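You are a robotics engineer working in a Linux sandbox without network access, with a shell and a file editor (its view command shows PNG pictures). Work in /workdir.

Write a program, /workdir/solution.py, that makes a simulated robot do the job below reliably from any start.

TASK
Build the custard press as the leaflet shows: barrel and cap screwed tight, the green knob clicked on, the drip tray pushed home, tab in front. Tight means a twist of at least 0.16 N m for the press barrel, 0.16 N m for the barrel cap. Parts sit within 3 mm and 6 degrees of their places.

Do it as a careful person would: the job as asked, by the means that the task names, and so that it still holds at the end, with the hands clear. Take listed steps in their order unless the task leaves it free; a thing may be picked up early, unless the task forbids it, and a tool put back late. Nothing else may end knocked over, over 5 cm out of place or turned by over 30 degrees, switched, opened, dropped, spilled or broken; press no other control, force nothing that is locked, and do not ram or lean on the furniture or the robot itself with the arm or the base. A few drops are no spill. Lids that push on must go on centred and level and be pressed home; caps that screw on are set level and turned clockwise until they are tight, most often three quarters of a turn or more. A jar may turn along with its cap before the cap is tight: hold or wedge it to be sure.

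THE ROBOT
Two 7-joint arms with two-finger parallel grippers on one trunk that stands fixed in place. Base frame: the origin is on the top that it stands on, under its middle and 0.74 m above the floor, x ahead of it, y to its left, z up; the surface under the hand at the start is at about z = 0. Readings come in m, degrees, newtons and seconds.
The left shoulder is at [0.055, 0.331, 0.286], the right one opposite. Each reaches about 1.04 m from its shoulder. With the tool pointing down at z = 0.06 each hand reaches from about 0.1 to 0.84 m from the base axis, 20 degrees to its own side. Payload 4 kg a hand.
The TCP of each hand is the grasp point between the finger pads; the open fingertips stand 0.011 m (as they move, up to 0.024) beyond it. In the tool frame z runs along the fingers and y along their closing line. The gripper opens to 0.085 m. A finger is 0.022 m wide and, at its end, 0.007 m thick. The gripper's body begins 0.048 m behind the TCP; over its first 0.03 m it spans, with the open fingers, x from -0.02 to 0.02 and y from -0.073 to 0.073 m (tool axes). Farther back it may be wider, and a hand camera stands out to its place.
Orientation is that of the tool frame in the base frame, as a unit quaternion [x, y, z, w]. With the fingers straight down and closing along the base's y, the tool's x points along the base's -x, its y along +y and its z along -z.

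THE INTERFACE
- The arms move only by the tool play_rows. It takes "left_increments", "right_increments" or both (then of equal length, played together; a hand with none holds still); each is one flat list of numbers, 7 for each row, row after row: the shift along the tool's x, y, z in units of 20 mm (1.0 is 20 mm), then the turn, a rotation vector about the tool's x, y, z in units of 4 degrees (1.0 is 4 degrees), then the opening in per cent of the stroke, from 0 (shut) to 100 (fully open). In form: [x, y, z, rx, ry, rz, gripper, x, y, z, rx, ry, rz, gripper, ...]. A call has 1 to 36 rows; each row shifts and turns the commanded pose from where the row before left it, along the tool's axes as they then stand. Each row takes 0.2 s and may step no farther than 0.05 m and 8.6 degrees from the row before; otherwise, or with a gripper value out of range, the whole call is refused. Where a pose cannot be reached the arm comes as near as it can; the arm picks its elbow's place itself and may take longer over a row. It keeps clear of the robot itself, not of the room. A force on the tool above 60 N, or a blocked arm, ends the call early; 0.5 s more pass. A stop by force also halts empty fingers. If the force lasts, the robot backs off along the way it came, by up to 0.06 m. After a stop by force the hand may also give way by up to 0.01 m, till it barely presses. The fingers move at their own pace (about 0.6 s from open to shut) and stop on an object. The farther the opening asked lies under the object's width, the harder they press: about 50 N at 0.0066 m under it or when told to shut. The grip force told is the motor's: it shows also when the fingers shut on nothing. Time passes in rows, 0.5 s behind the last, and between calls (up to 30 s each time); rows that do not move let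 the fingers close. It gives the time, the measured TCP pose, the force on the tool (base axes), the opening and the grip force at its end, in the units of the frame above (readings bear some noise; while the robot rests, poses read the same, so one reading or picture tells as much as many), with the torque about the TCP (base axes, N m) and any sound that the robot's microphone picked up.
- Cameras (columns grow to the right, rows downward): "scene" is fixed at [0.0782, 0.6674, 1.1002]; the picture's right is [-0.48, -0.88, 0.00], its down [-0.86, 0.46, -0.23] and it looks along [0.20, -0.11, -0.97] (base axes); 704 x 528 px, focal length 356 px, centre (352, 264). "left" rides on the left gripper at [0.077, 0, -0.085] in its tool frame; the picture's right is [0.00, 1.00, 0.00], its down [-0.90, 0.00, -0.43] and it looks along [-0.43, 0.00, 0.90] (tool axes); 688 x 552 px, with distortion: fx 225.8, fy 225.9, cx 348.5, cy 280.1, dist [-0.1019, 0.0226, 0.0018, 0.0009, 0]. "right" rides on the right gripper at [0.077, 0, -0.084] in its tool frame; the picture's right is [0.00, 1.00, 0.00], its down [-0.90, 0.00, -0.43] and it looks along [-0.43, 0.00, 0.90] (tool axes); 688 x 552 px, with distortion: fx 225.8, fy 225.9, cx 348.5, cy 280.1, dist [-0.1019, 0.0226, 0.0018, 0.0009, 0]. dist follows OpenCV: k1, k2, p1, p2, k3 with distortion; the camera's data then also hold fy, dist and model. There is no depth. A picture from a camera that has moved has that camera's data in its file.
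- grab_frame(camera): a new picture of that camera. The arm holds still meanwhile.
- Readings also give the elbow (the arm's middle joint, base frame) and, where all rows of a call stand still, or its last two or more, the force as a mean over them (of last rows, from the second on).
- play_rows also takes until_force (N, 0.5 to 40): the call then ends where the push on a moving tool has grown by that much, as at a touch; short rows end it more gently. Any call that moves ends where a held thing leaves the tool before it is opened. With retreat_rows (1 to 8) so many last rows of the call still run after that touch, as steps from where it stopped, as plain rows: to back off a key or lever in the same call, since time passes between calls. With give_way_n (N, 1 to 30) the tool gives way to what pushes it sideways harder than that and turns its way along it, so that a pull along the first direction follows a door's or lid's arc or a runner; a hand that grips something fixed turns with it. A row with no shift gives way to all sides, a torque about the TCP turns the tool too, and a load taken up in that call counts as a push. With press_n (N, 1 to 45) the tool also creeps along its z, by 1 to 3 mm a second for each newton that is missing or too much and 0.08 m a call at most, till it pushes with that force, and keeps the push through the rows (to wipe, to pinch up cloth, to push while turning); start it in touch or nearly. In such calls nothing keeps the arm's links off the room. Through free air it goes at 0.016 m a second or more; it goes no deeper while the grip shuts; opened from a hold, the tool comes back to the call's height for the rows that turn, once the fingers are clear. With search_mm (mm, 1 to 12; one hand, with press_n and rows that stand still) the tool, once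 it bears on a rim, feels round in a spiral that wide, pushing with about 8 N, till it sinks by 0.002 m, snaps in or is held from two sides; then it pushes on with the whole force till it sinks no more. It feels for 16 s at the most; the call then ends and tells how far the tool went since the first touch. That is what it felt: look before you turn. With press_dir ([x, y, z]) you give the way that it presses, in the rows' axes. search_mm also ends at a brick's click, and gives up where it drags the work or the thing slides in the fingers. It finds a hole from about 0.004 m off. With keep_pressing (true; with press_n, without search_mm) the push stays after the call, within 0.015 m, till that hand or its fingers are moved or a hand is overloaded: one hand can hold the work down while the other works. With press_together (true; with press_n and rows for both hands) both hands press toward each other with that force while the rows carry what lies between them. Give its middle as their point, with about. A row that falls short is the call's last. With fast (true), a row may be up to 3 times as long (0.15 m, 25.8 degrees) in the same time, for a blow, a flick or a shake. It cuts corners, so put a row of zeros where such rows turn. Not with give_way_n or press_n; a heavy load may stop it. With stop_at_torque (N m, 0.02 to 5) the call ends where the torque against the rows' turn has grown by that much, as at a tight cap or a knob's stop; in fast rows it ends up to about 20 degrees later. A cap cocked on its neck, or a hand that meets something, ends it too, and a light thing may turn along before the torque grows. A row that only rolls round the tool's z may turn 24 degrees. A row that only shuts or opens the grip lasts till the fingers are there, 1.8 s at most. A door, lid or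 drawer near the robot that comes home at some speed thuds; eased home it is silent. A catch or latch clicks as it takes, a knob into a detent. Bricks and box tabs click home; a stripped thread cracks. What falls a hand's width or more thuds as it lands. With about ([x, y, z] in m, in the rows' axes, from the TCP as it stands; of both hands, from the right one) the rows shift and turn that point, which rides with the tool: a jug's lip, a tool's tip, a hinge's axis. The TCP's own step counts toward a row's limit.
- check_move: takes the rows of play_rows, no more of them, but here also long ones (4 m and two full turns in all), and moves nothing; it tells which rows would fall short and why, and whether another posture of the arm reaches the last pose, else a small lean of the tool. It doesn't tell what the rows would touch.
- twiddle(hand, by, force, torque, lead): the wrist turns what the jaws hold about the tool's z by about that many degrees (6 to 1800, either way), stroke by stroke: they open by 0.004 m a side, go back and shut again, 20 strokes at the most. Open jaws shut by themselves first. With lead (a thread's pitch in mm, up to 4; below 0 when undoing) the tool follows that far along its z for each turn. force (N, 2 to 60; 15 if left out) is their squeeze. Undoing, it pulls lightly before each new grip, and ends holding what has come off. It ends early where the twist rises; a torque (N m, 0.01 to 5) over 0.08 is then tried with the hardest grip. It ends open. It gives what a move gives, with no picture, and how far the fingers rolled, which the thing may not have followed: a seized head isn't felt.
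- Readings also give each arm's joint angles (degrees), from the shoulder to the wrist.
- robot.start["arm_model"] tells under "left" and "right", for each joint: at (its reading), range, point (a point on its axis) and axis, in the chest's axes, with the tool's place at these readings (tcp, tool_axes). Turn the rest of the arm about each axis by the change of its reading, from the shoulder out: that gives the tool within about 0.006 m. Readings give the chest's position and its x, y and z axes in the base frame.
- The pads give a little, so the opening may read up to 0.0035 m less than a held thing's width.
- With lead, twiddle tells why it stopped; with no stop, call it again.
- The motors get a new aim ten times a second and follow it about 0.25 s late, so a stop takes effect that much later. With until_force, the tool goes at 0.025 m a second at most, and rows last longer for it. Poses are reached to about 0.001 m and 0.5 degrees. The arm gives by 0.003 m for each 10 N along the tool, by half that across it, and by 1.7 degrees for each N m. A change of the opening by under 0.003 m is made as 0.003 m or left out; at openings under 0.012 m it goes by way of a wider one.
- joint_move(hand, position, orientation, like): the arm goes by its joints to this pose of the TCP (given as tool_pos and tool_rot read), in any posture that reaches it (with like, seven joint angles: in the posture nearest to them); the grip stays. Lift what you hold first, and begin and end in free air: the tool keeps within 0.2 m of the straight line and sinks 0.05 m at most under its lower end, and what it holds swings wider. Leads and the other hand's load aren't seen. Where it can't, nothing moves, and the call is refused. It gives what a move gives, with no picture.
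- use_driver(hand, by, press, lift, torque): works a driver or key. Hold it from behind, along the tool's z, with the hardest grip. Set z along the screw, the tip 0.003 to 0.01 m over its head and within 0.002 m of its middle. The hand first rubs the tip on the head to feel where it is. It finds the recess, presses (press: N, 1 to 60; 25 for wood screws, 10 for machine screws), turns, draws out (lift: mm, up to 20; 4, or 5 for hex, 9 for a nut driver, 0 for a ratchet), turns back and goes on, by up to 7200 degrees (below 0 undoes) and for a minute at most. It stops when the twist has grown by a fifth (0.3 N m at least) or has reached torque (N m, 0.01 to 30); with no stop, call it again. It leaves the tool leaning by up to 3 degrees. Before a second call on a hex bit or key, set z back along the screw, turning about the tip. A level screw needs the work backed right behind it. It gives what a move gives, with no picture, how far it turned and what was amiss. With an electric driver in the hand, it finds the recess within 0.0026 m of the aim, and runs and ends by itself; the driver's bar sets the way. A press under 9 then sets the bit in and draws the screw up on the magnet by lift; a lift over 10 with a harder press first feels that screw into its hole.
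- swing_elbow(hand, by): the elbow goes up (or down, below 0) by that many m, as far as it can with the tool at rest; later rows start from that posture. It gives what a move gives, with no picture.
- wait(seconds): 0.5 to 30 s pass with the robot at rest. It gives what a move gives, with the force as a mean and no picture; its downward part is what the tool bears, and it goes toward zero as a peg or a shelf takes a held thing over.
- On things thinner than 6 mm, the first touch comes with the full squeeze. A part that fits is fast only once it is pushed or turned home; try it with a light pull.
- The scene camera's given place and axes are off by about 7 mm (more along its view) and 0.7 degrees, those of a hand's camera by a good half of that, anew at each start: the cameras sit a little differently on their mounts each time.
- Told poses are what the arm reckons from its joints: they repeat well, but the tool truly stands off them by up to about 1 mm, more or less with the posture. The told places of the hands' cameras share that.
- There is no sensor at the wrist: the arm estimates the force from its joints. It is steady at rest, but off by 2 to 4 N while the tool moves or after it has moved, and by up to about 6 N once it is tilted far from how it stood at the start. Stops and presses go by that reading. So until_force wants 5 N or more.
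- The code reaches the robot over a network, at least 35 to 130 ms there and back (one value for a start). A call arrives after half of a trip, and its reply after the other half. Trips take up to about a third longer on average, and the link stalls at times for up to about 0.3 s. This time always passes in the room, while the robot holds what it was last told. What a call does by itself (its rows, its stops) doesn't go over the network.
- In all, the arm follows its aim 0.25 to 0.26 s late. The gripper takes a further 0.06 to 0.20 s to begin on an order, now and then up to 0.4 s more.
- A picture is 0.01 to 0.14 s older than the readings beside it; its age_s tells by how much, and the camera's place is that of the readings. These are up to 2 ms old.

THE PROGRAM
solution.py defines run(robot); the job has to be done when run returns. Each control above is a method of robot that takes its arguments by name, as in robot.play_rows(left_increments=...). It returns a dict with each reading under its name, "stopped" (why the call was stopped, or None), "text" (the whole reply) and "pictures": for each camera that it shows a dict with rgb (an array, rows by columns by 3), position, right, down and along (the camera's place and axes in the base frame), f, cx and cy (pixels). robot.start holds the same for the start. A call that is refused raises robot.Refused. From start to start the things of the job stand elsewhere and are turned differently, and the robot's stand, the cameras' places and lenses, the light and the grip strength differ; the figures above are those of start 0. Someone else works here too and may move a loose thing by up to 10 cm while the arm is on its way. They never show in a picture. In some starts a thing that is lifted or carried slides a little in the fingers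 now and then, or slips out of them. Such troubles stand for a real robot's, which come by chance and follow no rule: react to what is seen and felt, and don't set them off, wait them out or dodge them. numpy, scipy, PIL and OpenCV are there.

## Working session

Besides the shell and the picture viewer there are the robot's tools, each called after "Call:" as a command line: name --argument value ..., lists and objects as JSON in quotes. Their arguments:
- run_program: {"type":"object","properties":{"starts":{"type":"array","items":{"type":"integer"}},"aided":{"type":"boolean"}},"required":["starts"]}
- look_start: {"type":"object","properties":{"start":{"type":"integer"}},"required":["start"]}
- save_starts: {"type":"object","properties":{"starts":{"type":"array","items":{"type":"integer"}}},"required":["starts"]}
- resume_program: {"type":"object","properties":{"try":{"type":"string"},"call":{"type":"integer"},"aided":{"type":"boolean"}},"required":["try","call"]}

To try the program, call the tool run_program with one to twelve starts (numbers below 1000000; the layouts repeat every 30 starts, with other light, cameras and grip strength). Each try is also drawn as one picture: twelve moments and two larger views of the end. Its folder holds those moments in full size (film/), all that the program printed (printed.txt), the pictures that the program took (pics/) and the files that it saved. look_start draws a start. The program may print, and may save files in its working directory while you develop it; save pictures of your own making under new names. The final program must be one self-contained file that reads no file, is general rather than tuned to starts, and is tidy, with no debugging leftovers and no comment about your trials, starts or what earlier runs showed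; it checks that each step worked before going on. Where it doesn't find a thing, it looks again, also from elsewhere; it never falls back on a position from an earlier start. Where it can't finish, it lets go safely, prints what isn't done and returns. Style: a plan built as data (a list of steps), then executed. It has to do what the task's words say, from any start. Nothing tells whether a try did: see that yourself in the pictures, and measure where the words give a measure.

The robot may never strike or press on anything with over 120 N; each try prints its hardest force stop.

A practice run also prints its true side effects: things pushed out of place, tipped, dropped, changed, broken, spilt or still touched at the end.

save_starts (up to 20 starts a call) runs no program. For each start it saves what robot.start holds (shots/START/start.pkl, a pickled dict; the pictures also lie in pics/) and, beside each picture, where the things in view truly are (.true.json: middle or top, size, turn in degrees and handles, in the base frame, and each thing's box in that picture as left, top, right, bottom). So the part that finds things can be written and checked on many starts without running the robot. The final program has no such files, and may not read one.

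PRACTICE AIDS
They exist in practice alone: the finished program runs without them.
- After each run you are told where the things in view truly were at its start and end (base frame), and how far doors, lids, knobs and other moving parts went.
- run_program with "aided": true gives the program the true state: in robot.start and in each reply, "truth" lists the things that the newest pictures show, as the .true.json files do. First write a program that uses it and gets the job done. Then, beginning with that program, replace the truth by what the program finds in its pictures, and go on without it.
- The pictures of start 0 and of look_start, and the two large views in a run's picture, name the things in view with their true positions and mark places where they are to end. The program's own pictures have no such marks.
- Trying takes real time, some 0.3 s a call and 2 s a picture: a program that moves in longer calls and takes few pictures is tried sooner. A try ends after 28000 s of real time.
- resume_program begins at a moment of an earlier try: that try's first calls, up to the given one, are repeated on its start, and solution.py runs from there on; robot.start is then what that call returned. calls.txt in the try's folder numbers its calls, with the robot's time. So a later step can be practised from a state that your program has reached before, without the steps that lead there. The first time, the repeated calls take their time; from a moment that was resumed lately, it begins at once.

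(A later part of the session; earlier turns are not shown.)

Call:
run_program --starts '[148,149,123,60,61,65,67,70,76,80,82,87]' --aided true

```text
start 148: the program ran to its end; ended at 1104 s after 581 calls; force stops 0; side effects: none; picture: runs/042_start148/film.png
truly, at the start (base frame, m): press stand middle [0.279, 0.578, 0.037], turned 91.0 degrees; steel nozzle middle [0.186, 0.933, 0.016], turned -163.0 degrees; blue nozzle middle [0.12, 0.655, 0.018], turned 62.0 degrees; seal ring middle [0.232, 0.802, 0.046], turned 91.0 degrees; press piston middle [0.32, 0.285, 0.062], turned 17.0 degrees; portion collar middle [0.496, 0.415, 0.01], turned -116.0 degrees; drip tray middle [0.269, 0.421, 0.018], turned -87.0 degrees; press barrel middle [0.171, 0.337, 0.048], turned 87.0 degrees; barrel cap middle [0.341, 0.746, 0.009], turned -118.0 degrees; palm knob middle [0.325, 0.868, 0.016], turned 68.0 degrees; lifting knob middle [0.32, 0.08, 0.018], turned 90.0 degrees; brown egg middle [0.314, -0.016, 0.036], turned 90.0 degrees; long sleeve middle [0.255, 0.06, 0.03], turned 90.0 degrees; brown egg middle [0.246, -0.016, 0.036], turned 90.0 degrees; brown egg middle [0.314, -0.084, 0.036], turned 90.0 degrees; short sleeve middle [0.255, 0.123, 0.015], turned 90.0 degrees
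truly, at the end (base frame, m): press stand middle [0.28, 0.576, 0.037], turned 85.0 degrees; blue nozzle middle [0.26, 0.637, 0.059], turned -165.0 degrees; press piston middle [0.253, 0.552, 0.15], turned 102.0 degrees; portion collar middle [0.254, 0.552, 0.18], turned -31.0 degrees; drip tray middle [0.259, 0.55, 0.03], turned 85.0 degrees; press barrel middle [0.253, 0.551, 0.114], turned 173.0 degrees; barrel cap middle [0.253, 0.551, 0.161], turned -29.0 degrees; palm knob middle [0.253, 0.552, 0.214], turned -72.0 degrees; long sleeve middle [0.255, 0.06, 0.03], turned 90.0 degrees; short sleeve middle [0.255, 0.123, 0.015], turned 90.0 degrees; lifting knob middle [0.32, 0.08, 0.018], turned 90.0 degrees; brown egg middle [0.246, -0.016, 0.036], turned 90.0 degrees; brown egg middle [0.314, -0.016, 0.036], turned 90.0 degrees; egg holder middle [0.28, -0.05, 0.011], turned -90.0 degrees; brown egg middle [0.246, -0.084, 0.036], turned 90.0 degrees; brown egg middle [0.314, -0.084, 0.036], turned 90.0 degrees
truly, parts that move: pink snack box right inner wall turns from 90 (shut) to 0 (open) degrees: 0 at the start, 0 to 0 on the way, 0 at the end; pink snack box right lid wing turns from 90 (shut) to 0 (open) degrees: 0 at the start, 0 to 0 on the way, 0 at the end; pink snack box right wall top turns from 90 (shut) to 0 (open) degrees: 0 at the start, 0 to 0 on the way, 0 at the end; pink snack box right outer wall turns from 90 (shut) to 0 (open) degrees: -0 at the start, -0 to -0 on the way, -0 at the end
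The custard press is built.

start 149: the program ran to its end; ended at 1296 s after 706 calls; force stops 0; side effects: none; picture: runs/042_start149/film.png
truly, at the start (base frame, m): press stand middle [0.275, 0.288, 0.037], turned 50.0 degrees; steel nozzle middle [0.631, 0.326, 0.018], turned -34.0 degrees; blue nozzle middle [0.459, 0.159, 0.018], turned -169.0 degrees; seal ring middle [0.49, 0.441, 0.046], turned 46.0 degrees; press piston middle [0.28, -0.066, 0.062], turned -166.0 degrees; portion collar middle [0.351, 0.18, 0.01], turned -72.0 degrees; drip tray middle [0.205, 0.125, 0.018], turned -141.0 degrees; press barrel middle [0.086, 0.065, 0.048], turned 58.0 degrees; barrel cap middle [0.502, 0.312, 0.009], turned 59.0 degrees; palm knob middle [0.568, 0.259, 0.016], turned -63.0 degrees; nozzle holder middle [0.49, 0.441, 0.023], turned -134.0 degrees; custard press leaflet middle [0.626, 0.081, 0.133], turned -139.0 degrees; fried spring roll middle [0.591, 0.668, 0.012], turned -51.0 degrees; small cracker sandwich middle [0.672, 0.587, 0.011], turned -130.0 degrees; custard pot middle [0.739, 0.52, 0.015], turned -135.0 degrees
truly, at the end (base frame, m): press stand middle [0.274, 0.288, 0.037], turned 50.0 degrees; blue nozzle middle [0.293, 0.349, 0.059], turned 101.0 degrees; press piston middle [0.238, 0.283, 0.15], turned -75.0 degrees; portion collar middle [0.238, 0.283, 0.18], turned 78.0 degrees; drip tray middle [0.242, 0.278, 0.03], turned 50.0 degrees; press barrel middle [0.238, 0.283, 0.114], turned 148.0 degrees; barrel cap middle [0.238, 0.283, 0.161], turned 63.0 degrees; palm knob middle [0.238, 0.283, 0.214], turned 17.0 degrees; brown egg middle [-0.072, -0.233, 0.036], turned 45.0 degrees; brown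 egg middle [-0.12, -0.281, 0.036], turned 45.0 degrees; brown egg middle [-0.12, -0.185, 0.036], turned 45.0 degrees; brown egg middle [-0.168, -0.233, 0.036], turned 45.0 degrees; egg holder middle [-0.12, -0.233, 0.011], turned -135.0 degrees; long sleeve middle [-0.06, -0.138, 0.03], turned 45.0 degrees; lifting knob middle [0.0, -0.17, 0.018], turned 45.0 degrees; short sleeve middle [-0.016, -0.093, 0.015], turned 45.0 degrees
The custard press is built.

start 123: the program ran to its end; ended at 1017 s after 527 calls; force stops 0; side effects: none; picture: runs/042_start123/film.png
truly, at the start (base frame, m): press stand middle [0.277, 0.597, 0.037], turned -90.0 degrees; steel nozzle middle [0.419, 0.866, 0.018], turned -2.0 degrees; blue nozzle middle [0.126, 0.56, 0.018], turned 11.0 degrees; seal ring middle [0.127, 0.776, 0.046], turned 97.0 degrees; press piston middle [0.451, 0.439, 0.062], turned 0.0 degrees; portion collar middle [0.394, 0.551, 0.01], turned -138.0 degrees; drip tray middle [0.241, 0.435, 0.018], turned -56.0 degrees; press barrel middle [0.308, 0.32, 0.048], turned 103.0 degrees; barrel cap middle [0.419, 0.691, 0.009], turned 74.0 degrees; palm knob middle [0.41, 0.797, 0.016], turned 99.0 degrees; nozzle holder middle [0.127, 0.776, 0.023], turned -83.0 degrees; brown egg middle [0.314, -0.016, 0.036], turned 90.0 degrees; lifting knob middle [0.32, 0.08, 0.018], turned 90.0 degrees; brown egg middle [0.314, -0.084, 0.036], turned 90.0 degrees; long sleeve middle [0.255, 0.06, 0.03], turned 90.0 degrees; brown egg middle [0.246, -0.016, 0.036], turned 90.0 degrees
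truly, at the end (base frame, m): press stand middle [0.277, 0.597, 0.037], turned -90.0 degrees; blue nozzle middle [0.303, 0.538, 0.059], turned -78.0 degrees; press piston middle [0.302, 0.624, 0.15], turned -40.0 degrees; portion collar middle [0.302, 0.624, 0.18], turned 166.0 degrees; drip tray middle [0.295, 0.625, 0.03], turned -90.0 degrees; press barrel middle [0.302, 0.624, 0.114], turned 15.0 degrees; barrel cap middle [0.302, 0.624, 0.161], turned 45.0 degrees; palm knob middle [0.302, 0.624, 0.214], turned 39.0 degrees; long sleeve middle [0.255, 0.06, 0.03], turned 90.0 degrees; short sleeve middle [0.255, 0.123, 0.015], turned 90.0 degrees; lifting knob middle [0.32, 0.08, 0.018], turned 90.0 degrees; brown egg middle [0.246, -0.016, 0.036], turned 90.0 degrees; brown egg middle [0.314, -0.016, 0.036], turned 90.0 degrees; egg holder middle [0.28, -0.05, 0.011], turned -90.0 degrees; brown egg middle [0.246, -0.084, 0.036], turned 90.0 degrees; brown egg middle [0.314, -0.084, 0.036], turned 90.0 degrees
truly, parts that move: pink snack box right inner wall turns from 90 (shut) to 0 (open) degrees: 0 at the start, 0 to 0 on the way, 0 at the end
The custard press is built.

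start 60: the program ran to its end; ended at 491 s after 269 calls; force stops 0; side effects: none; picture: runs/042_start60/film.png
truly, at the start (base frame, m): press stand middle [0.395, 0.535, 0.037], turned -104.0 degrees; steel nozzle middle [0.161, 0.883, 0.018], turned 28.0 degrees; blue nozzle middle [0.085, 0.781, 0.018], turned 164.0 degrees; seal ring middle [0.235, 0.815, 0.046], turned 90.0 degrees; press piston middle [0.275, 0.342, 0.062], turned 84.0 degrees; portion collar middle [0.26, 0.427, 0.01], turned -109.0 degrees; drip tray middle [0.201, 0.604, 0.018], turned 114.0 degrees; press barrel middle [0.171, 0.352, 0.028], turned 68.0 degrees; barrel cap middle [0.435, 0.705, 0.009], turned 97.0 degrees; palm knob middle [0.4, 0.841, 0.016], turned 64.0 degrees; lifting knob middle [0.32, 0.08, 0.018], turned 90.0 degrees; brown egg middle [0.314, -0.016, 0.036], turned 90.0 degrees; long sleeve middle [0.255, 0.06, 0.03], turned 90.0 degrees; brown egg middle [0.314, -0.084, 0.036], turned 90.0 degrees; brown egg middle [0.246, -0.016, 0.036], turned 90.0 degrees; short sleeve middle [0.255, 0.123, 0.015], turned 90.0 degrees
truly, at the end (base frame, m): press stand middle [0.374, 0.571, 0.037], turned -126.0 degrees; steel nozzle middle [0.161, 0.883, 0.018], turned 28.0 degrees; blue nozzle middle [0.085, 0.781, 0.018], turned 164.0 degrees; seal ring middle [0.235, 0.815, 0.046], turned 90.0 degrees; press piston middle [0.275, 0.342, 0.062], turned 84.0 degrees; portion collar middle [0.26, 0.427, 0.01], turned -109.0 degrees; drip tray middle [0.361, 0.264, 0.007], turned 17.0 degrees; press barrel middle [0.171, 0.352, 0.028], turned 68.0 degrees; barrel cap middle [0.435, 0.705, 0.009], turned 97.0 degrees; palm knob middle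 [0.4, 0.841, 0.016], turned 64.0 degrees; brown egg middle [0.246, -0.016, 0.036], turned 90.0 degrees; brown egg middle [0.314, -0.016, 0.036], turned 90.0 degrees; egg holder middle [0.28, -0.05, 0.011], turned -90.0 degrees; brown egg middle [0.246, -0.084, 0.036], turned 90.0 degrees; brown egg middle [0.314, -0.084, 0.036], turned 90.0 degrees
Trouble: the drip tray is not as it was in the fingers.
Trouble: the fingers did not close on the drip tray.
Trouble: the fingers did not close on the drip tray.
Trouble: the fingers did not close on the drip tray.
Trouble: the hand met something on its way to the drip tray.
Trouble: the fingers did not close on the drip tray.
Not done: drip tray pushed home; steel nozzle in the neck; blue nozzle in the spare hole; seal ring on the nozzle; barrel screwed tight; piston in the barrel; cap screwed tight; collar on the rod; knob clicked on.

start 61: the program ran to its end; ended at 1289 s after 673 calls; force stops 0; side effects: none; picture: runs/042_start61/film.png
truly, at the start (base frame, m): press stand middle [0.245, 0.473, 0.037], turned 0.0 degrees; steel nozzle middle [0.152, 0.702, 0.018], turned -46.0 degrees; blue nozzle middle [0.085, 0.565, 0.018], turned -93.0 degrees; seal ring middle [0.235, 0.715, 0.046], turned 90.0 degrees; press piston middle [0.337, 0.208, 0.062], turned 59.0 degrees; portion collar middle [0.378, 0.453, 0.01], turned -115.0 degrees; drip tray middle [0.244, 0.325, 0.018], turned -94.0 degrees; press barrel middle [0.141, 0.214, 0.048], turned 88.0 degrees; barrel cap middle [0.373, 0.629, 0.009], turned -161.0 degrees; palm knob middle [0.338, 0.746, 0.016], turned 88.0 degrees; lifting knob middle [0.32, -0.02, 0.018], turned 90.0 degrees; long sleeve middle [0.255, -0.04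, 0.03], turned 90.0 degrees; short sleeve middle [0.255, 0.023, 0.015], turned 90.0 degrees; brown egg middle [0.314, -0.116, 0.036], turned 90.0 degrees; brown egg middle [0.246, -0.116, 0.036], turned 90.0 degrees; egg holder middle [0.28, -0.15, 0.011], turned -90.0 degrees
truly, at the end (base frame, m): press stand middle [0.242, 0.472, 0.037], turned -6.0 degrees; blue nozzle middle [0.303, 0.491, 0.059], turned -97.0 degrees; press piston middle [0.218, 0.5, 0.15], turned 50.0 degrees; portion collar middle [0.218, 0.5, 0.18], turned 10.0 degrees; drip tray middle [0.216, 0.493, 0.03], turned -6.0 degrees; press barrel middle [0.218, 0.5, 0.114], turned 102.0 degrees; barrel cap middle [0.218, 0.5, 0.161], turned -170.0 degrees; palm knob middle [0.218, 0.5, 0.214], turned -99.0 degrees; short sleeve middle [0.255, 0.023, 0.015], turned 90.0 degrees; long sleeve middle [0.255, -0.04, 0.03], turned 90.0 degrees; lifting knob middle [0.32, -0.02, 0.018], turned 90.0 degrees; brown egg middle [0.246, -0.116, 0.036], turned 90.0 degrees
truly, parts that move: pink snack box right inner wall turns from 90 (shut) to 0 (open) degrees: 0 at the start, 0 to 0 on the way, 0 at the end; pink snack box right wall top turns from 90 (shut) to 0 (open) degrees: 0 at the start, 0 to 0 on the way, 0 at the end
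The custard press is built.

start 65: the program ran to its end; ended at 1264 s after 650 calls; force stops 0; side effects: none; picture: runs/042_start65/film.png
truly, at the start (base frame, m): press stand middle [0.406, 0.182, 0.037], turned -40.0 degrees; steel nozzle middle [0.281, 0.38, 0.018], turned 15.0 degrees; blue nozzle middle [0.212, 0.288, 0.018], turned -16.0 degrees; seal ring middle [0.399, 0.482, 0.046], turned 73.0 degrees; press piston middle [0.064, 0.21, 0.062], turned -44.0 degrees; portion collar middle [0.276, 0.111, 0.01], turned -143.0 degrees; drip tray middle [0.194, 0.141, 0.018], turned -139.0 degrees; press barrel middle [0.241, 0.059, 0.048], turned 43.0 degrees; barrel cap middle [0.568, 0.248, 0.009], turned 18.0 degrees; palm knob middle [0.512, 0.394, 0.016], turned 165.0 degrees; custard press leaflet middle [0.634, 0.073, 0.133], turned -131.0 degrees; nozzle holder middle [0.399, 0.482, 0.023], turned -107.0 degrees; fried spring roll middle [0.59, 0.668, 0.012], turned -51.0 degrees; small cracker sandwich middle [0.672, 0.587, 0.011], turned -130.0 degrees
truly, at the end (base frame, m): press stand middle [0.406, 0.182, 0.037], turned -40.0 degrees; blue nozzle middle [0.467, 0.163, 0.059], turned 4.0 degrees; press piston middle [0.401, 0.219, 0.15], turned -43.0 degrees; portion collar middle [0.402, 0.218, 0.18], turned 166.0 degrees; drip tray middle [0.397, 0.214, 0.03], turned -40.0 degrees; press barrel middle [0.401, 0.218, 0.114], turned 73.0 degrees; barrel cap middle [0.401, 0.218, 0.161], turned -92.0 degrees; palm knob middle [0.401, 0.219, 0.214], turned 124.0 degrees; brown egg middle [-0.072, -0.233, 0.036], turned 45.0 degrees; brown egg middle [-0.12, -0.281, 0.036], turned 45.0 degrees; brown egg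 middle [-0.12, -0.185, 0.036], turned 45.0 degrees; brown egg middle [-0.168, -0.233, 0.036], turned 45.0 degrees; egg holder middle [-0.12, -0.233, 0.011], turned -135.0 degrees; long sleeve middle [-0.06, -0.138, 0.03], turned 45.0 degrees; lifting knob middle [0.0, -0.17, 0.018], turned 45.0 degrees; short sleeve middle [-0.016, -0.093, 0.015], turned 45.0 degrees
The custard press is built.

start 67: the program ran to its end; ended at 1371 s after 735 calls; force stops 0; side effects: none; picture: runs/042_start67/film.png
truly, at the start (base frame, m): press stand middle [0.343, 0.32, 0.037], turned -90.0 degrees; steel nozzle middle [0.027, 0.437, 0.018], turned 131.0 degrees; blue nozzle middle [0.342, 0.551, 0.018], turned -103.0 degrees; seal ring middle [0.169, 0.495, 0.046], turned 89.0 degrees; press piston middle [0.242, 0.043, 0.062], turned -93.0 degrees; portion collar middle [0.159, 0.334, 0.01], turned -126.0 degrees; drip tray middle [0.185, 0.24, 0.018], turned -91.0 degrees; press barrel middle [0.297, 0.17, 0.048], turned 122.0 degrees; barrel cap middle [0.259, 0.483, 0.009], turned 103.0 degrees; palm knob middle [0.258, 0.642, 0.016], turned -26.0 degrees; custard press leaflet middle [0.559, 0.351, 0.133], turned -88.0 degrees; lifting knob middle [0.27, -0.17, 0.018], turned 90.0 degrees; short sleeve middle [0.205, -0.127, 0.015], turned 90.0 degrees; long sleeve middle [0.205, -0.19, 0.03], turned 90.0 degrees; brown egg middle [0.264, -0.266, 0.036], turned 90.0 degrees; brown egg middle [0.196, -0.266, 0.036], turned 90.0 degrees
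truly, at the end (base frame, m): press stand middle [0.345, 0.342, 0.037], turned -87.0 degrees; blue nozzle middle [0.373, 0.285, 0.059], turned -53.0 degrees; press piston middle [0.369, 0.371, 0.15], turned -54.0 degrees; portion collar middle [0.369, 0.371, 0.18], turned -3.0 degrees; drip tray middle [0.362, 0.371, 0.03], turned -87.0 degrees; press barrel middle [0.369, 0.371, 0.114], turned 106.0 degrees; barrel cap middle [0.369, 0.371, 0.161], turned 37.0 degrees; palm knob middle [0.369, 0.371, 0.214], turned -63.0 degrees; nozzle holder middle [0.17, 0.495, 0.023], turned -91.0 degrees; brown egg middle [0.196, -0.266, 0.036], turned 90.0 degrees
truly, parts that move: pink snack box right inner wall turns from 90 (shut) to 0 (open) degrees: 0 at the start, 0 to 0 on the way, 0 at the end; pink snack box right wall top turns from 90 (shut) to 0 (open) degrees: 0 at the start, 0 to 0 on the way, 0 at the end; pink snack box right outer wall turns from 90 (shut) to 0 (open) degrees: -0 at the start, -0 to -0 on the way, -0 at the end; pink snack box right front ear turns from 90 (shut) to 0 (open) degrees: -0 at the start, -0 to -0 on the way, -0 at the end; pink snack box right lid wing turns from 90 (shut) to 0 (open) degrees: 0 at the start, 0 to 0 on the way, 0 at the end
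Trouble: the barrel cap does not go in.
The custard press is built.

start 70: the program ran to its end; ended at 1317 s after 698 calls; force stops 0; side effects: none; picture: runs/042_start70/film.png
truly, at the start (base frame, m): press stand middle [0.365, 0.186, 0.037], turned 144.0 degrees; steel nozzle middle [0.316, 0.517, 0.018], turned -58.0 degrees; blue nozzle middle [0.661, 0.374, 0.018], turned -109.0 degrees; seal ring middle [0.436, 0.448, 0.046], turned 67.0 degrees; press piston middle [0.286, 0.329, 0.062], turned -53.0 degrees; portion collar middle [0.223, -0.056, 0.01], turned -70.0 degrees; drip tray middle [0.133, 0.226, 0.018], turned -113.0 degrees; press barrel middle [0.192, 0.07, 0.048], turned 59.0 degrees; barrel cap middle [0.564, 0.216, 0.009], turned 45.0 degrees; palm knob middle [0.509, 0.324, 0.016], turned 39.0 degrees; custard press leaflet middle [0.511, -0.072, 0.133], turned -138.0 degrees; nozzle holder middle [0.436, 0.448, 0.023], turned -113.0 degrees; fried spring roll middle [0.591, 0.668, 0.012], turned -51.0 degrees; small cracker sandwich middle [0.672, 0.587, 0.011], turned -130.0 degrees
truly, at the end (base frame, m): press stand middle [0.365, 0.186, 0.037], turned 143.0 degrees; blue nozzle middle [0.303, 0.201, 0.059], turned -129.0 degrees; press piston middle [0.372, 0.15, 0.15], turned 91.0 degrees; portion collar middle [0.372, 0.15, 0.18], turned -40.0 degrees; drip tray middle [0.377, 0.155, 0.03], turned 144.0 degrees; press barrel middle [0.372, 0.15, 0.114], turned -156.0 degrees; barrel cap middle [0.372, 0.15, 0.161], turned -32.0 degrees; palm knob middle [0.372, 0.15, 0.214], turned -77.0 degrees; brown egg middle [-0.072, -0.233, 0.036], turned 45.0 degrees; brown egg middle [-0.12, -0.281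, 0.036], turned 45.0 degrees; brown egg middle [-0.12, -0.185, 0.036], turned 45.0 degrees; brown egg middle [-0.168, -0.233, 0.036], turned 45.0 degrees; egg holder middle [-0.12, -0.233, 0.011], turned -135.0 degrees; long sleeve middle [-0.06, -0.138, 0.03], turned 45.0 degrees; lifting knob middle [0.0, -0.17, 0.018], turned 45.0 degrees; short sleeve middle [-0.016, -0.093, 0.015], turned 45.0 degrees
truly, parts that move: pink snack box right inner wall turns from 90 (shut) to 0 (open) degrees: 0 at the start, 0 to 0 on the way, 0 at the end
Trouble: stopped in row 6 (left hand): the held thing left the tool; the commanded pose is now the measured one.
Trouble: the drip tray is no longer where it was.
Trouble: stopped (left hand): the held thing left the tool; the commanded pose is now the measured one.
The custard press is built.

start 76: the program ran to its end; ended at 1248 s after 652 calls; force stops 0; side effects: none; picture: runs/042_start76/film.png
truly, at the start (base frame, m): press stand middle [0.326, 0.209, 0.037], turned -136.0 degrees; steel nozzle middle [0.21, 0.318, 0.018], turned 105.0 degrees; blue nozzle middle [0.586, 0.435, 0.018], turned 102.0 degrees; seal ring middle [0.418, 0.432, 0.046], turned 66.0 degrees; press piston middle [0.185, -0.018, 0.062], turned -170.0 degrees; portion collar middle [0.381, 0.111, 0.01], turned 30.0 degrees; drip tray middle [0.275, 0.028, 0.018], turned -126.0 degrees; press barrel middle [0.099, 0.08, 0.028], turned -4.0 degrees; barrel cap middle [0.551, 0.276, 0.009], turned 39.0 degrees; palm knob middle [0.523, 0.383, 0.016], turned -21.0 degrees; custard press leaflet middle [0.581, 0.018, 0.133], turned -129.0 degrees; nozzle holder middle [0.418, 0.432, 0.023], turned -114.0 degrees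; small cracker sandwich middle [0.672, 0.587, 0.011], turned -130.0 degrees; fried spring roll middle [0.591, 0.668, 0.012], turned -51.0 degrees
truly, at the end (base frame, m): press stand middle [0.326, 0.209, 0.037], turned -136.0 degrees; blue nozzle middle [0.3, 0.149, 0.059], turned -44.0 degrees; press piston middle [0.363, 0.21, 0.15], turned -177.0 degrees; portion collar middle [0.363, 0.209, 0.18], turned -172.0 degrees; drip tray middle [0.359, 0.215, 0.03], turned -137.0 degrees; press barrel middle [0.363, 0.209, 0.114], turned -63.0 degrees; barrel cap middle [0.363, 0.209, 0.161], turned -68.0 degrees; palm knob middle [0.363, 0.21, 0.214], turned -127.0 degrees; brown egg middle [-0.072, -0.233, 0.036], turned 45.0 degrees; brown egg middle [-0.12, -0.281, 0.036], turned 45.0 degrees; brown egg middle [-0.12, -0.185, 0.036], turned 45.0 degrees; brown egg middle [-0.168, -0.233, 0.036], turned 45.0 degrees; egg holder middle [-0.12, -0.233, 0.011], turned -135.0 degrees; long sleeve middle [-0.06, -0.138, 0.03], turned 45.0 degrees; lifting knob middle [0.0, -0.17, 0.018], turned 45.0 degrees; short sleeve middle [-0.016, -0.093, 0.015], turned 45.0 degrees
truly, parts that move: pink snack box right inner wall turns from 90 (shut) to 0 (open) degrees: 0 at the start, 0 to 0 on the way, 0 at the end; pink snack box right wall top turns from 90 (shut) to 0 (open) degrees: 0 at the start, 0 to 0 on the way, 0 at the end
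Trouble: the steel nozzle is not between the fingers.
The custard press is built.

start 80: the program ran to its end; ended at 1205 s after 644 calls; force stops 0; side effects: none; picture: runs/042_start80/film.png
truly, at the start (base frame, m): press stand middle [0.41, 0.386, 0.037], turned 110.0 degrees; steel nozzle middle [0.418, 0.685, 0.018], turned -52.0 degrees; blue nozzle middle [0.164, 0.346, 0.018], turned -21.0 degrees; seal ring middle [0.231, 0.627, 0.046], turned 96.0 degrees; press piston middle [0.467, 0.221, 0.062], turned 0.0 degrees; portion collar middle [0.245, 0.409, 0.01], turned -160.0 degrees; drip tray middle [0.18, 0.238, 0.018], turned -108.0 degrees; press barrel middle [0.322, 0.143, 0.048], turned 88.0 degrees; barrel cap middle [0.382, 0.559, 0.009], turned 72.0 degrees; palm knob middle [0.331, 0.664, 0.016], turned 126.0 degrees; small cracker sandwich middle [0.26, 0.89, 0.011], turned -85.0 degrees; fried spring roll middle [0.145, 0.89, 0.012], turned -6.0 degrees; nozzle holder middle [0.231, 0.627, 0.023], turned -84.0 degrees; custard pot middle [0.355, 0.89, 0.015], turned -90.0 degrees; pink snack box right inner wall middle [0.202, 1.0, 0.001], turned to 0.0 degrees (shut 90.0, open 0.0); lifting knob middle [0.32, -0.12, 0.018], turned 90.0 degrees
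truly, at the end (base frame, m): press stand middle [0.405, 0.386, 0.037], turned 113.0 degrees; blue nozzle middle [0.359, 0.43, 0.059], turned 21.0 degrees; press piston middle [0.392, 0.351, 0.15], turned -71.0 degrees; portion collar middle [0.392, 0.351, 0.18], turned 65.0 degrees; drip tray middle [0.398, 0.355, 0.03], turned 113.0 degrees; press barrel middle [0.392, 0.351, 0.114], turned -161.0 degrees; barrel cap middle [0.392, 0.351, 0.161], turned 121.0 degrees; palm knob middle [0.392, 0.351, 0.214], turned 48.0 degrees; nozzle holder middle [0.231, 0.628, 0.023], turned -84.0 degrees
truly, parts that move: pink snack box right inner wall turns from 90 (shut) to 0 (open) degrees: 0 at the start, 0 to 0 on the way, 0 at the end; pink snack box right wall top turns from 90 (shut) to 0 (open) degrees: 0 at the start, 0 to 0 on the way, 0 at the end; pink snack box right outer wall turns from 90 (shut) to 0 (open) degrees: -0 at the start, -0 to -0 on the way, -0 at the end
The custard press is built.

start 82: the program ran to its end; ended at 1245 s after 579 calls; force stops 0; side effects: none; picture: runs/042_start82/film.png
truly, at the start (base frame, m): press stand middle [0.311, 0.22, 0.037], turned -44.0 degrees; steel nozzle middle [0.407, 0.578, 0.018], turned 103.0 degrees; blue nozzle middle [0.429, 0.485, 0.018], turned -109.0 degrees; seal ring middle [0.478, 0.412, 0.046], turned 46.0 degrees; press piston middle [0.316, -0.078, 0.062], turned 0.0 degrees; portion collar middle [0.455, 0.132, 0.01], turned 55.0 degrees; drip tray middle [0.237, 0.045, 0.018], turned -154.0 degrees; press barrel middle [0.08, 0.059, 0.048], turned 23.0 degrees; barrel cap middle [0.505, 0.226, 0.009], turned 18.0 degrees; palm knob middle [0.62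, 0.3, 0.016], turned 61.0 degrees; nozzle holder middle [0.478, 0.412, 0.023], turned -134.0 degrees; fried spring roll middle [0.591, 0.668, 0.012], turned -51.0 degrees; custard press leaflet middle [0.622, 0.084, 0.133], turned -131.0 degrees; small cracker sandwich middle [0.672, 0.587, 0.011], turned -130.0 degrees; custard pot middle [0.739, 0.52, 0.015], turned -135.0 degrees; pink snack box right inner wall middle [0.709, 0.705, 0.001], turned to 0.0 degrees (shut 90.0, open 0.0)
truly, at the end (base frame, m): press stand middle [0.311, 0.221, 0.037], turned -45.0 degrees; steel nozzle middle [0.374, 0.175, 0.016], turned -76.0 degrees; blue nozzle middle [0.429, 0.485, 0.018], turned -109.0 degrees; seal ring middle [0.478, 0.412, 0.046], turned 46.0 degrees; press piston middle [0.316, -0.078, 0.062], turned 0.0 degrees; portion collar middle [0.455, 0.132, 0.01], turned 55.0 degrees; drip tray middle [0.305, 0.253, 0.03], turned -45.0 degrees; press barrel middle [0.08, 0.059, 0.048], turned 23.0 degrees; barrel cap middle [0.505, 0.226, 0.009], turned 18.0 degrees; palm knob middle [0.62, 0.3, 0.016], turned 61.0 degrees; brown egg middle [-0.072, -0.233, 0.036], turned 45.0 degrees; brown egg middle [-0.12, -0.281, 0.036], turned 45.0 degrees; brown egg middle [-0.12, -0.185, 0.036], turned 45.0 degrees; brown egg middle [-0.168, -0.233, 0.036], turned 45.0 degrees; egg holder middle [-0.12, -0.233, 0.011], turned -135.0 degrees; long sleeve middle [-0.06, -0.138, 0.03], turned 45.0 degrees
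truly, parts that move: pink snack box right inner wall turns from 90 (shut) to 0 (open) degrees: 0 at the start, 0 to 0 on the way, 0 at the end
Trouble: the steel nozzle is no longer where it was.
Trouble: the steel nozzle is no longer where it was.
Trouble: there is no way to take the steel nozzle.
Trouble: the steel nozzle is no longer where it was.
Trouble: the arm finds no way there.
Trouble: the steel nozzle is no longer where it was.
Not done: steel nozzle in the neck; blue nozzle in the spare hole; seal ring on the nozzle; barrel screwed tight; piston in the barrel; cap screwed tight; collar on the rod; knob clicked on.

start 87: the program ran to its end; ended at 1086 s after 704 calls; force stops 0; side effects: none; picture: runs/042_start87/film.png
truly, at the start (base frame, m): press stand middle [0.336, 0.217, 0.037], turned -134.0 degrees; steel nozzle middle [0.399, 0.54, 0.016], turned 9.0 degrees; blue nozzle middle [0.458, 0.147, 0.018], turned -132.0 degrees; seal ring middle [0.317, 0.457, 0.046], turned 14.0 degrees; press piston middle [0.415, 0.063, 0.062], turned -13.0 degrees; portion collar middle [0.155, 0.043, 0.01], turned -98.0 degrees; drip tray middle [0.196, 0.3, 0.018], turned -160.0 degrees; press barrel middle [0.078, 0.078, 0.048], turned 56.0 degrees; barrel cap middle [0.525, 0.263, 0.009], turned 55.0 degrees; palm knob middle [0.482, 0.426, 0.016], turned 54.0 degrees; nozzle holder middle [0.316, 0.457, 0.023], turned -166.0 degrees; custard press leaflet middle [0.541, -0.053, 0.133], turned -135.0 degrees; fried spring roll middle [0.591, 0.668, 0.012], turned -51.0 degrees; small cracker sandwich middle [0.672, 0.587, 0.011], turned -130.0 degrees; custard pot middle [0.739, 0.52, 0.015], turned -135.0 degrees
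truly, at the end (base frame, m): press stand middle [0.336, 0.217, 0.037], turned -134.0 degrees; steel nozzle middle [0.373, 0.219, 0.067], turned 104.0 degrees; blue nozzle middle [0.276, 0.17, 0.016], turned -175.0 degrees; seal ring middle [0.317, 0.457, 0.046], turned 14.0 degrees; press piston middle [0.415, 0.063, 0.062], turned -13.0 degrees; portion collar middle [0.155, 0.043, 0.01], turned -98.0 degrees; drip tray middle [0.368, 0.224, 0.03], turned -135.0 degrees; press barrel middle [0.078, 0.078, 0.048], turned 56.0 degrees; barrel cap middle [0.525, 0.263, 0.009], turned 55.0 degrees; palm knob middle [0.482, 0.426, 0.016], turned 54.0 degrees; brown egg middle [-0.072, -0.233, 0.036], turned 45.0 degrees; brown egg middle [-0.12, -0.281, 0.036], turned 45.0 degrees; brown egg middle [-0.12, -0.185, 0.036], turned 45.0 degrees; brown egg middle [-0.168, -0.233, 0.036], turned 45.0 degrees; egg holder middle [-0.12, -0.233, 0.011], turned -135.0 degrees; long sleeve middle [-0.06, -0.138, 0.03], turned 45.0 degrees
truly, parts that move: pink snack box right inner wall turns from 90 (shut) to 0 (open) degrees: 0 at the start, 0 to 0 on the way, 0 at the end; pink snack box right wall top turns from 90 (shut) to 0 (open) degrees: 0 at the start, 0 to 0 on the way, 0 at the end
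Trouble: the blue nozzle is nowhere in sight.
Trouble: the blue nozzle is nowhere in sight.
Trouble: the blue nozzle is not between the fingers.
Trouble: the blue nozzle is nowhere in sight.
Trouble: the blue nozzle is nowhere in sight.
Trouble: the blue nozzle is no longer where it was.
Not done: blue nozzle in the spare hole; seal ring on the nozzle; barrel screwed tight; piston in the barrel; cap screwed tight; collar on the rod; knob clicked on.
```

```bash
cd /workdir; ls; wc -l src/*.py; cat lg.sh sum.sh build.sh
```

```text
__pycache__
b.sh
build.sh
dev
joints.txt
lg.sh
log.txt
pics
runs
shots
solution.py
src
start0
sum.sh
truth.py
v
views.pkl
    85 src/10_geometry.py
   115 src/20_shape.py
   103 src/30_parts.py
   414 src/40_vision.py
   194 src/50_arm.py
   294 src/60_planner.py
   664 src/70_worker.py
    54 src/80_plan.py
  1923 total
#!/bin/bash
# lg.sh run [from-regex to-regex]: compact log
grep -v "joints allow a turn about the tool's z of: \[[-0-9., ]*\]\"\] F" /workdir/runs/$1/log.txt | sed -e 's/ tilt 0.0//g' -e 's/  */ /g' -e 's/\[ /[/g' -e 's/ \]/]/g' -e 's/ yaw -\?0 / /g' -e "s/; the commanded pose [^\"']*//" -e 's/ (left hand)//' -e 's/the force on the tool changed by as much as was asked/FORCE/' -e "s/{'hand': 'left', 'by.*lead': 2}//" -e 's/ c[0-9]*\]/]/' -e 's/ next \[.*//' | cut -c1-220 | if [ -n "$2" ]; then sed -n "/$2/,/$3/p"; else cat; fi
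#!/bin/bash
# sum.sh run...: anomalies only
for r in "$@"; do echo "== $r"; ./lg.sh $r | grep -E "!!|check |locate .* False|confirm .* False|grasp .* cost|insert .* ->|press ->|search_mm|out of reach.*short by|joint_move|heard" | grep -vE "!! (assemble|pick|set_down|insert) " | sed -e 's/ MB [0-9]*//' -e 's/\[[0-9]* p\([0-9]*\) \([0-9]*\)s\]/p\1/' -e 's/ held \[.*//' -e 's/ F \[.*//' | awk '{printf "%s; ", $0} /check /{print ""}' | cut -c1-900; echo; done
#!/bin/bash
# usage: build.sh files... -> solution.py
out=/workdir/solution.py; : > $out
for f in "$@"; do cat $f >> $out; printf '\n\n' >> $out; done
python - <<'P'
s=open('/workdir/solution.py').read().rstrip()+'\n'
open('/workdir/solution.py','w').write(s); compile(s,'solution.py','exec')
P
```

```bash
cd /workdir; ./lg.sh 042_start60 2>&1 | head -150
```

```text
[5 p0 9s] take_stock 
[5 p0 9s] survey 
[48 p10 64s] calibrate -> q 0.72 mount [69.1 0.2 -78.4] [-1.2 3.9 3.2] stand [426.2 554.9 0.] yaw -104
[48 p10 64s] sightings leaflet -> 0.63 [612.5 550.4 0.] yaw -90 | 0.25 [636.1 -104.8 0.] yaw -90
[48 p10 64s] sightings ring holder -> 0.74 [234.5 815.4 0.] yaw 90 | 0.12 [245.6 -8.8 0.] yaw -180
[66 p14 105s] sightings stand -> 0.65 [426.2 555.2 0.] yaw -104
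[66 p14 105s] locate stand -> True [426.1 555. 0.] yaw -104
[66 p14 105s] calibrate -> q 0.71 mount [69.4 0.1 -77.9] [-2.3 0.8 2.8] stand [426. 555.1 0.] yaw -104
[66 p14 105s] sightings seal ring -> 0.63 [234.5 815.1 43.] | 0.22 [320.9 81.3 0.]
[66 p14 105s] sightings blue nozzle -> 0.65 [84.9 780.8 0.] | 0.41 [72. 807.8 6.8] tilt 58.0 yaw -64
[66 p14 105s] sightings knob -> 0.68 [399.6 840.9 0.] | 0.52 [401.8 861.9 10.8] tilt 64.0 yaw -95
[66 p14 105s] sightings barrel cap -> 0.77 [434.3 705.8 0.] | 0.45 [434.9 706.4 17.8] tilt 180.0 yaw 180
[66 p14 105s] sightings collar -> 0.49 [260. 427.4 0.] | 0.22 [253.2 423.3 11.8] tilt 90.0 yaw 31
[66 p14 105s] find collar
[75 p16 127s] sightings collar -> 0.70 [260.4 427.6 0.] | 0.20 [261.4 439.2 11.8] tilt 90.0 yaw -92
[75 p16 127s] locate collar -> True [260.4 427.6 0.] yaw 0
[75 p16 127s] sightings drip tray -> 0.71 [199.3 602.8 0.] yaw 114 | 0.17 [163.5 350.6 0.] yaw -17
[75 p16 127s] sightings barrel -> 0.52 [153. 307.5 32.2] tilt 95.0 yaw -113 | 0.16 [308.3 -253.3 32.2] tilt 95.0 yaw -40
[75 p16 127s] sightings piston -> 0.72 [275.1 341.8 0.] | 0.15 [258. 117.2 0.]
[75 p16 127s] sightings steel nozzle -> 0.69 [161.2 883.1 0.] | 0.38 [165.6 913. 6.8] tilt 58.0 yaw -98
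[75 p16 127s] find drip tray
[84 p18 153s] sightings drip tray -> 0.72 [199.4 603.5 0.] yaw 114
[84 p18 153s] locate drip tray -> True [199.4 603.5 0.] yaw 114
[84 p18 153s] MESS drip tray 0 target [90. -23.4 0.] [381. 375.4 4.] yaw 0
[84 p18 153s] pick drip tray
[88 p19 167s] confirm drip tray -> True q 0.71 moved [-0.7 0.7]
[96 p21 176s] grasp drip tray -> cost 1.3 lean 0/0 w 32.0 held [42.4 0.2 44.5]
[98 p22 178s] inspect -> q 0.81 took [-0.1 0. 0.1] p-0.0 at [9. -232.7 29.4] tilt 0.1 ERR [-0.3 0.9 0.7] tilt 0
[98 p22 178s] set_down 
[103 p23 185s] inspect -> q 0.63 0.62 took [0.1 -0. 0.1] p0.0 at [185.2 0.7 63.9] tilt 0.1 ERR [-0. 0.6 0.2] tilt 0
[106 p23 193s] . play_rows {'until_force': 6} ["stopped in row 7: FORCE's line, as far along as the tool got"] F [-0.2 0.6 2.4]
[108 p23 196s] find drip tray
[116 p25 207s] sightings drip tray -> 0.76 [381.3 374.9 0.] | 0.05 [250.6 331.7 0.] yaw 70
[116 p25 207s] locate drip tray -> True [381.3 374.9 -0.1] yaw -0
[116 p25 207s] dislodge drip tray
[121 p25 252s] . play_rows {'until_force': 8} ["stopped in row 20: FORCE's line, as far along as the tool got"] F [0.2 -0.7 1.7]
[122 p25 254s] find drip tray
[130 p27 266s] sightings drip tray -> 0.58 [379.5 441.7 0.] yaw -2
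[130 p27 266s] locate drip tray -> True [379.6 441.8 0.] yaw 178
[130 p27 266s] MESSED drip tray [121.3 -16.8 0.]
[130 p27 266s] assemble drip tray
[130 p27 266s] find drip tray
[138 p29 277s] sightings drip tray -> 0.61 [381.7 440.3 0.] yaw -2 | 0.01 [496.8 367.7 0.] yaw 122
[138 p29 277s] locate drip tray -> True [381.7 440.3 0.] yaw -2
[138 p29 277s] pick drip tray
[145 p31 290s] confirm drip tray -> True q 0.55 moved [-0.5 0.8]
[150 p32 294s] grasp drip tray -> cost 0.1 lean 0/0 w 32.0 held [43. 0.3 45.]
[152 p33 296s] inspect -> q 0.80 took [-0.1 0. 0.] p-0.0 at [121.7 -14.6 30.1] tilt 0.2 ERR [1.4 1.4 0.] tilt 0
[152 p33 296s] insert drip tray
[156 p34 307s] !! inspect the drip tray is not as it was in the fingers
[156 p34 307s] !! insert the drip tray is not as it was in the fingers
[156 p34 307s] !! assemble the drip tray is not as it was in the fingers
[156 p34 307s] recover 
[157 p34 310s] set_down 
[162 p35 322s] !! inspect the drip tray is not as it was in the fingers
[164 p35 325s] . play_rows {'until_force': 6} ["stopped in row 8: FORCE's line, as far along as the tool got"] F [0.8 0.2 0.]
[166 p35 328s] assemble drip tray
[166 p35 328s] find drip tray
[174 p37 339s] sightings drip tray -> 0.26 [401.8 273.5 0.] yaw 8 | 0.04 [276. 369.7 0.] yaw 138
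[174 p37 339s] locate drip tray -> True [404.4 273.3 8.2] tilt 15.7 yaw 3
[174 p37 339s] pick drip tray
[178 p38 351s] confirm drip tray -> True q 0.48 moved [-0.1 -0.]
[181 p39 356s] confirm drip tray -> True q 0.47 moved [0.2 -0.3]
[185 p39 360s] !! grasp the fingers did not close on the drip tray
[185 p39 360s] !! pick the fingers did not close on the drip tray
[185 p39 360s] !! assemble the fingers did not close on the drip tray
[185 p39 360s] recover 
[187 p39 363s] assemble drip tray
[187 p39 363s] find drip tray
[195 p41 375s] sightings drip tray -> 0.37 [404.2 272. 0.] yaw -176 | 0.04 [248.9 151. 0.] yaw -162
[195 p41 375s] locate drip tray -> True [404.9 274.1 6.2] tilt 8.1 yaw -176
[195 p41 375s] pick drip tray
[199 p42 387s] confirm drip tray -> True q 0.50 moved [-0.9 -0.3]
[202 p43 391s] confirm drip tray -> True q 0.35 moved [-1.1 2.3]
[206 p43 396s] !! grasp the fingers did not close on the drip tray
[206 p43 396s] !! pick the fingers did not close on the drip tray
[206 p43 396s] !! assemble the fingers did not close on the drip tray
[206 p43 396s] recover 
[208 p43 399s] assemble drip tray
[208 p43 399s] find drip tray
[216 p45 409s] sightings drip tray -> 0.29 [360.5 260.9 0.] yaw 18 | 0.03 [294.8 126.7 0.] yaw -85
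[216 p45 409s] locate drip tray -> True [363.5 263.1 10.7] tilt 17.1 yaw -165
[216 p45 409s] pick drip tray
[220 p46 416s] confirm drip tray -> True q 0.38 moved [0.6 -1.2]
[223 p47 420s] confirm drip tray -> True q 0.40 moved [-2.3 -0.6]
[227 p47 424s] !! grasp the fingers did not close on the drip tray
[227 p47 424s] !! pick the fingers did not close on the drip tray
[227 p47 424s] !! assemble the fingers did not close on the drip tray
[227 p47 424s] recover 
[229 p47 428s] assemble drip tray
[229 p47 428s] find drip tray
[237 p49 439s] sightings drip tray -> 0.33 [362.9 260.4 0.] yaw -162 | 0.05 [262.4 366.2 0.] yaw 166
[237 p49 439s] locate drip tray -> True [362.2 262. 4.7] tilt 10.7 yaw -161
[237 p49 439s] pick drip tray
[241 p50 448s] confirm drip tray -> True q 0.42 moved [0.6 -0.4]
[243 p50 452s] . play_rows {'until_force': 9} ["stopped in row 13: FORCE's line, as far along as the tool got"] F [1.3 0.7 2.8]
[243 p50 452s] !! grasp the hand met something on its way to the drip tray
[243 p50 452s] !! pick the hand met something on its way to the drip tray
[243 p50 452s] !! assemble the hand met something on its way to the drip tray
[243 p50 452s] recover 
[245 p50 455s] assemble drip tray
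[245 p50 455s] find drip tray
[253 p52 465s] sightings drip tray -> 0.34 [364.2 258.9 0.] yaw -162 | 0.03 [259.8 363.7 0.] yaw -8
[253 p52 465s] locate drip tray -> True [362.7 262.4 6.7] tilt 15.7 yaw -162
[253 p52 465s] pick drip tray
[260 p54 478s] confirm drip tray -> True q 0.40 moved [-0.4 -0.]
[264 p54 482s] !! grasp the fingers did not close on the drip tray
[264 p54 482s] !! pick the fingers did not close on the drip tray
[264 p54 482s] !! assemble the fingers did not close on the drip tray
[264 p54 482s] recover 
```

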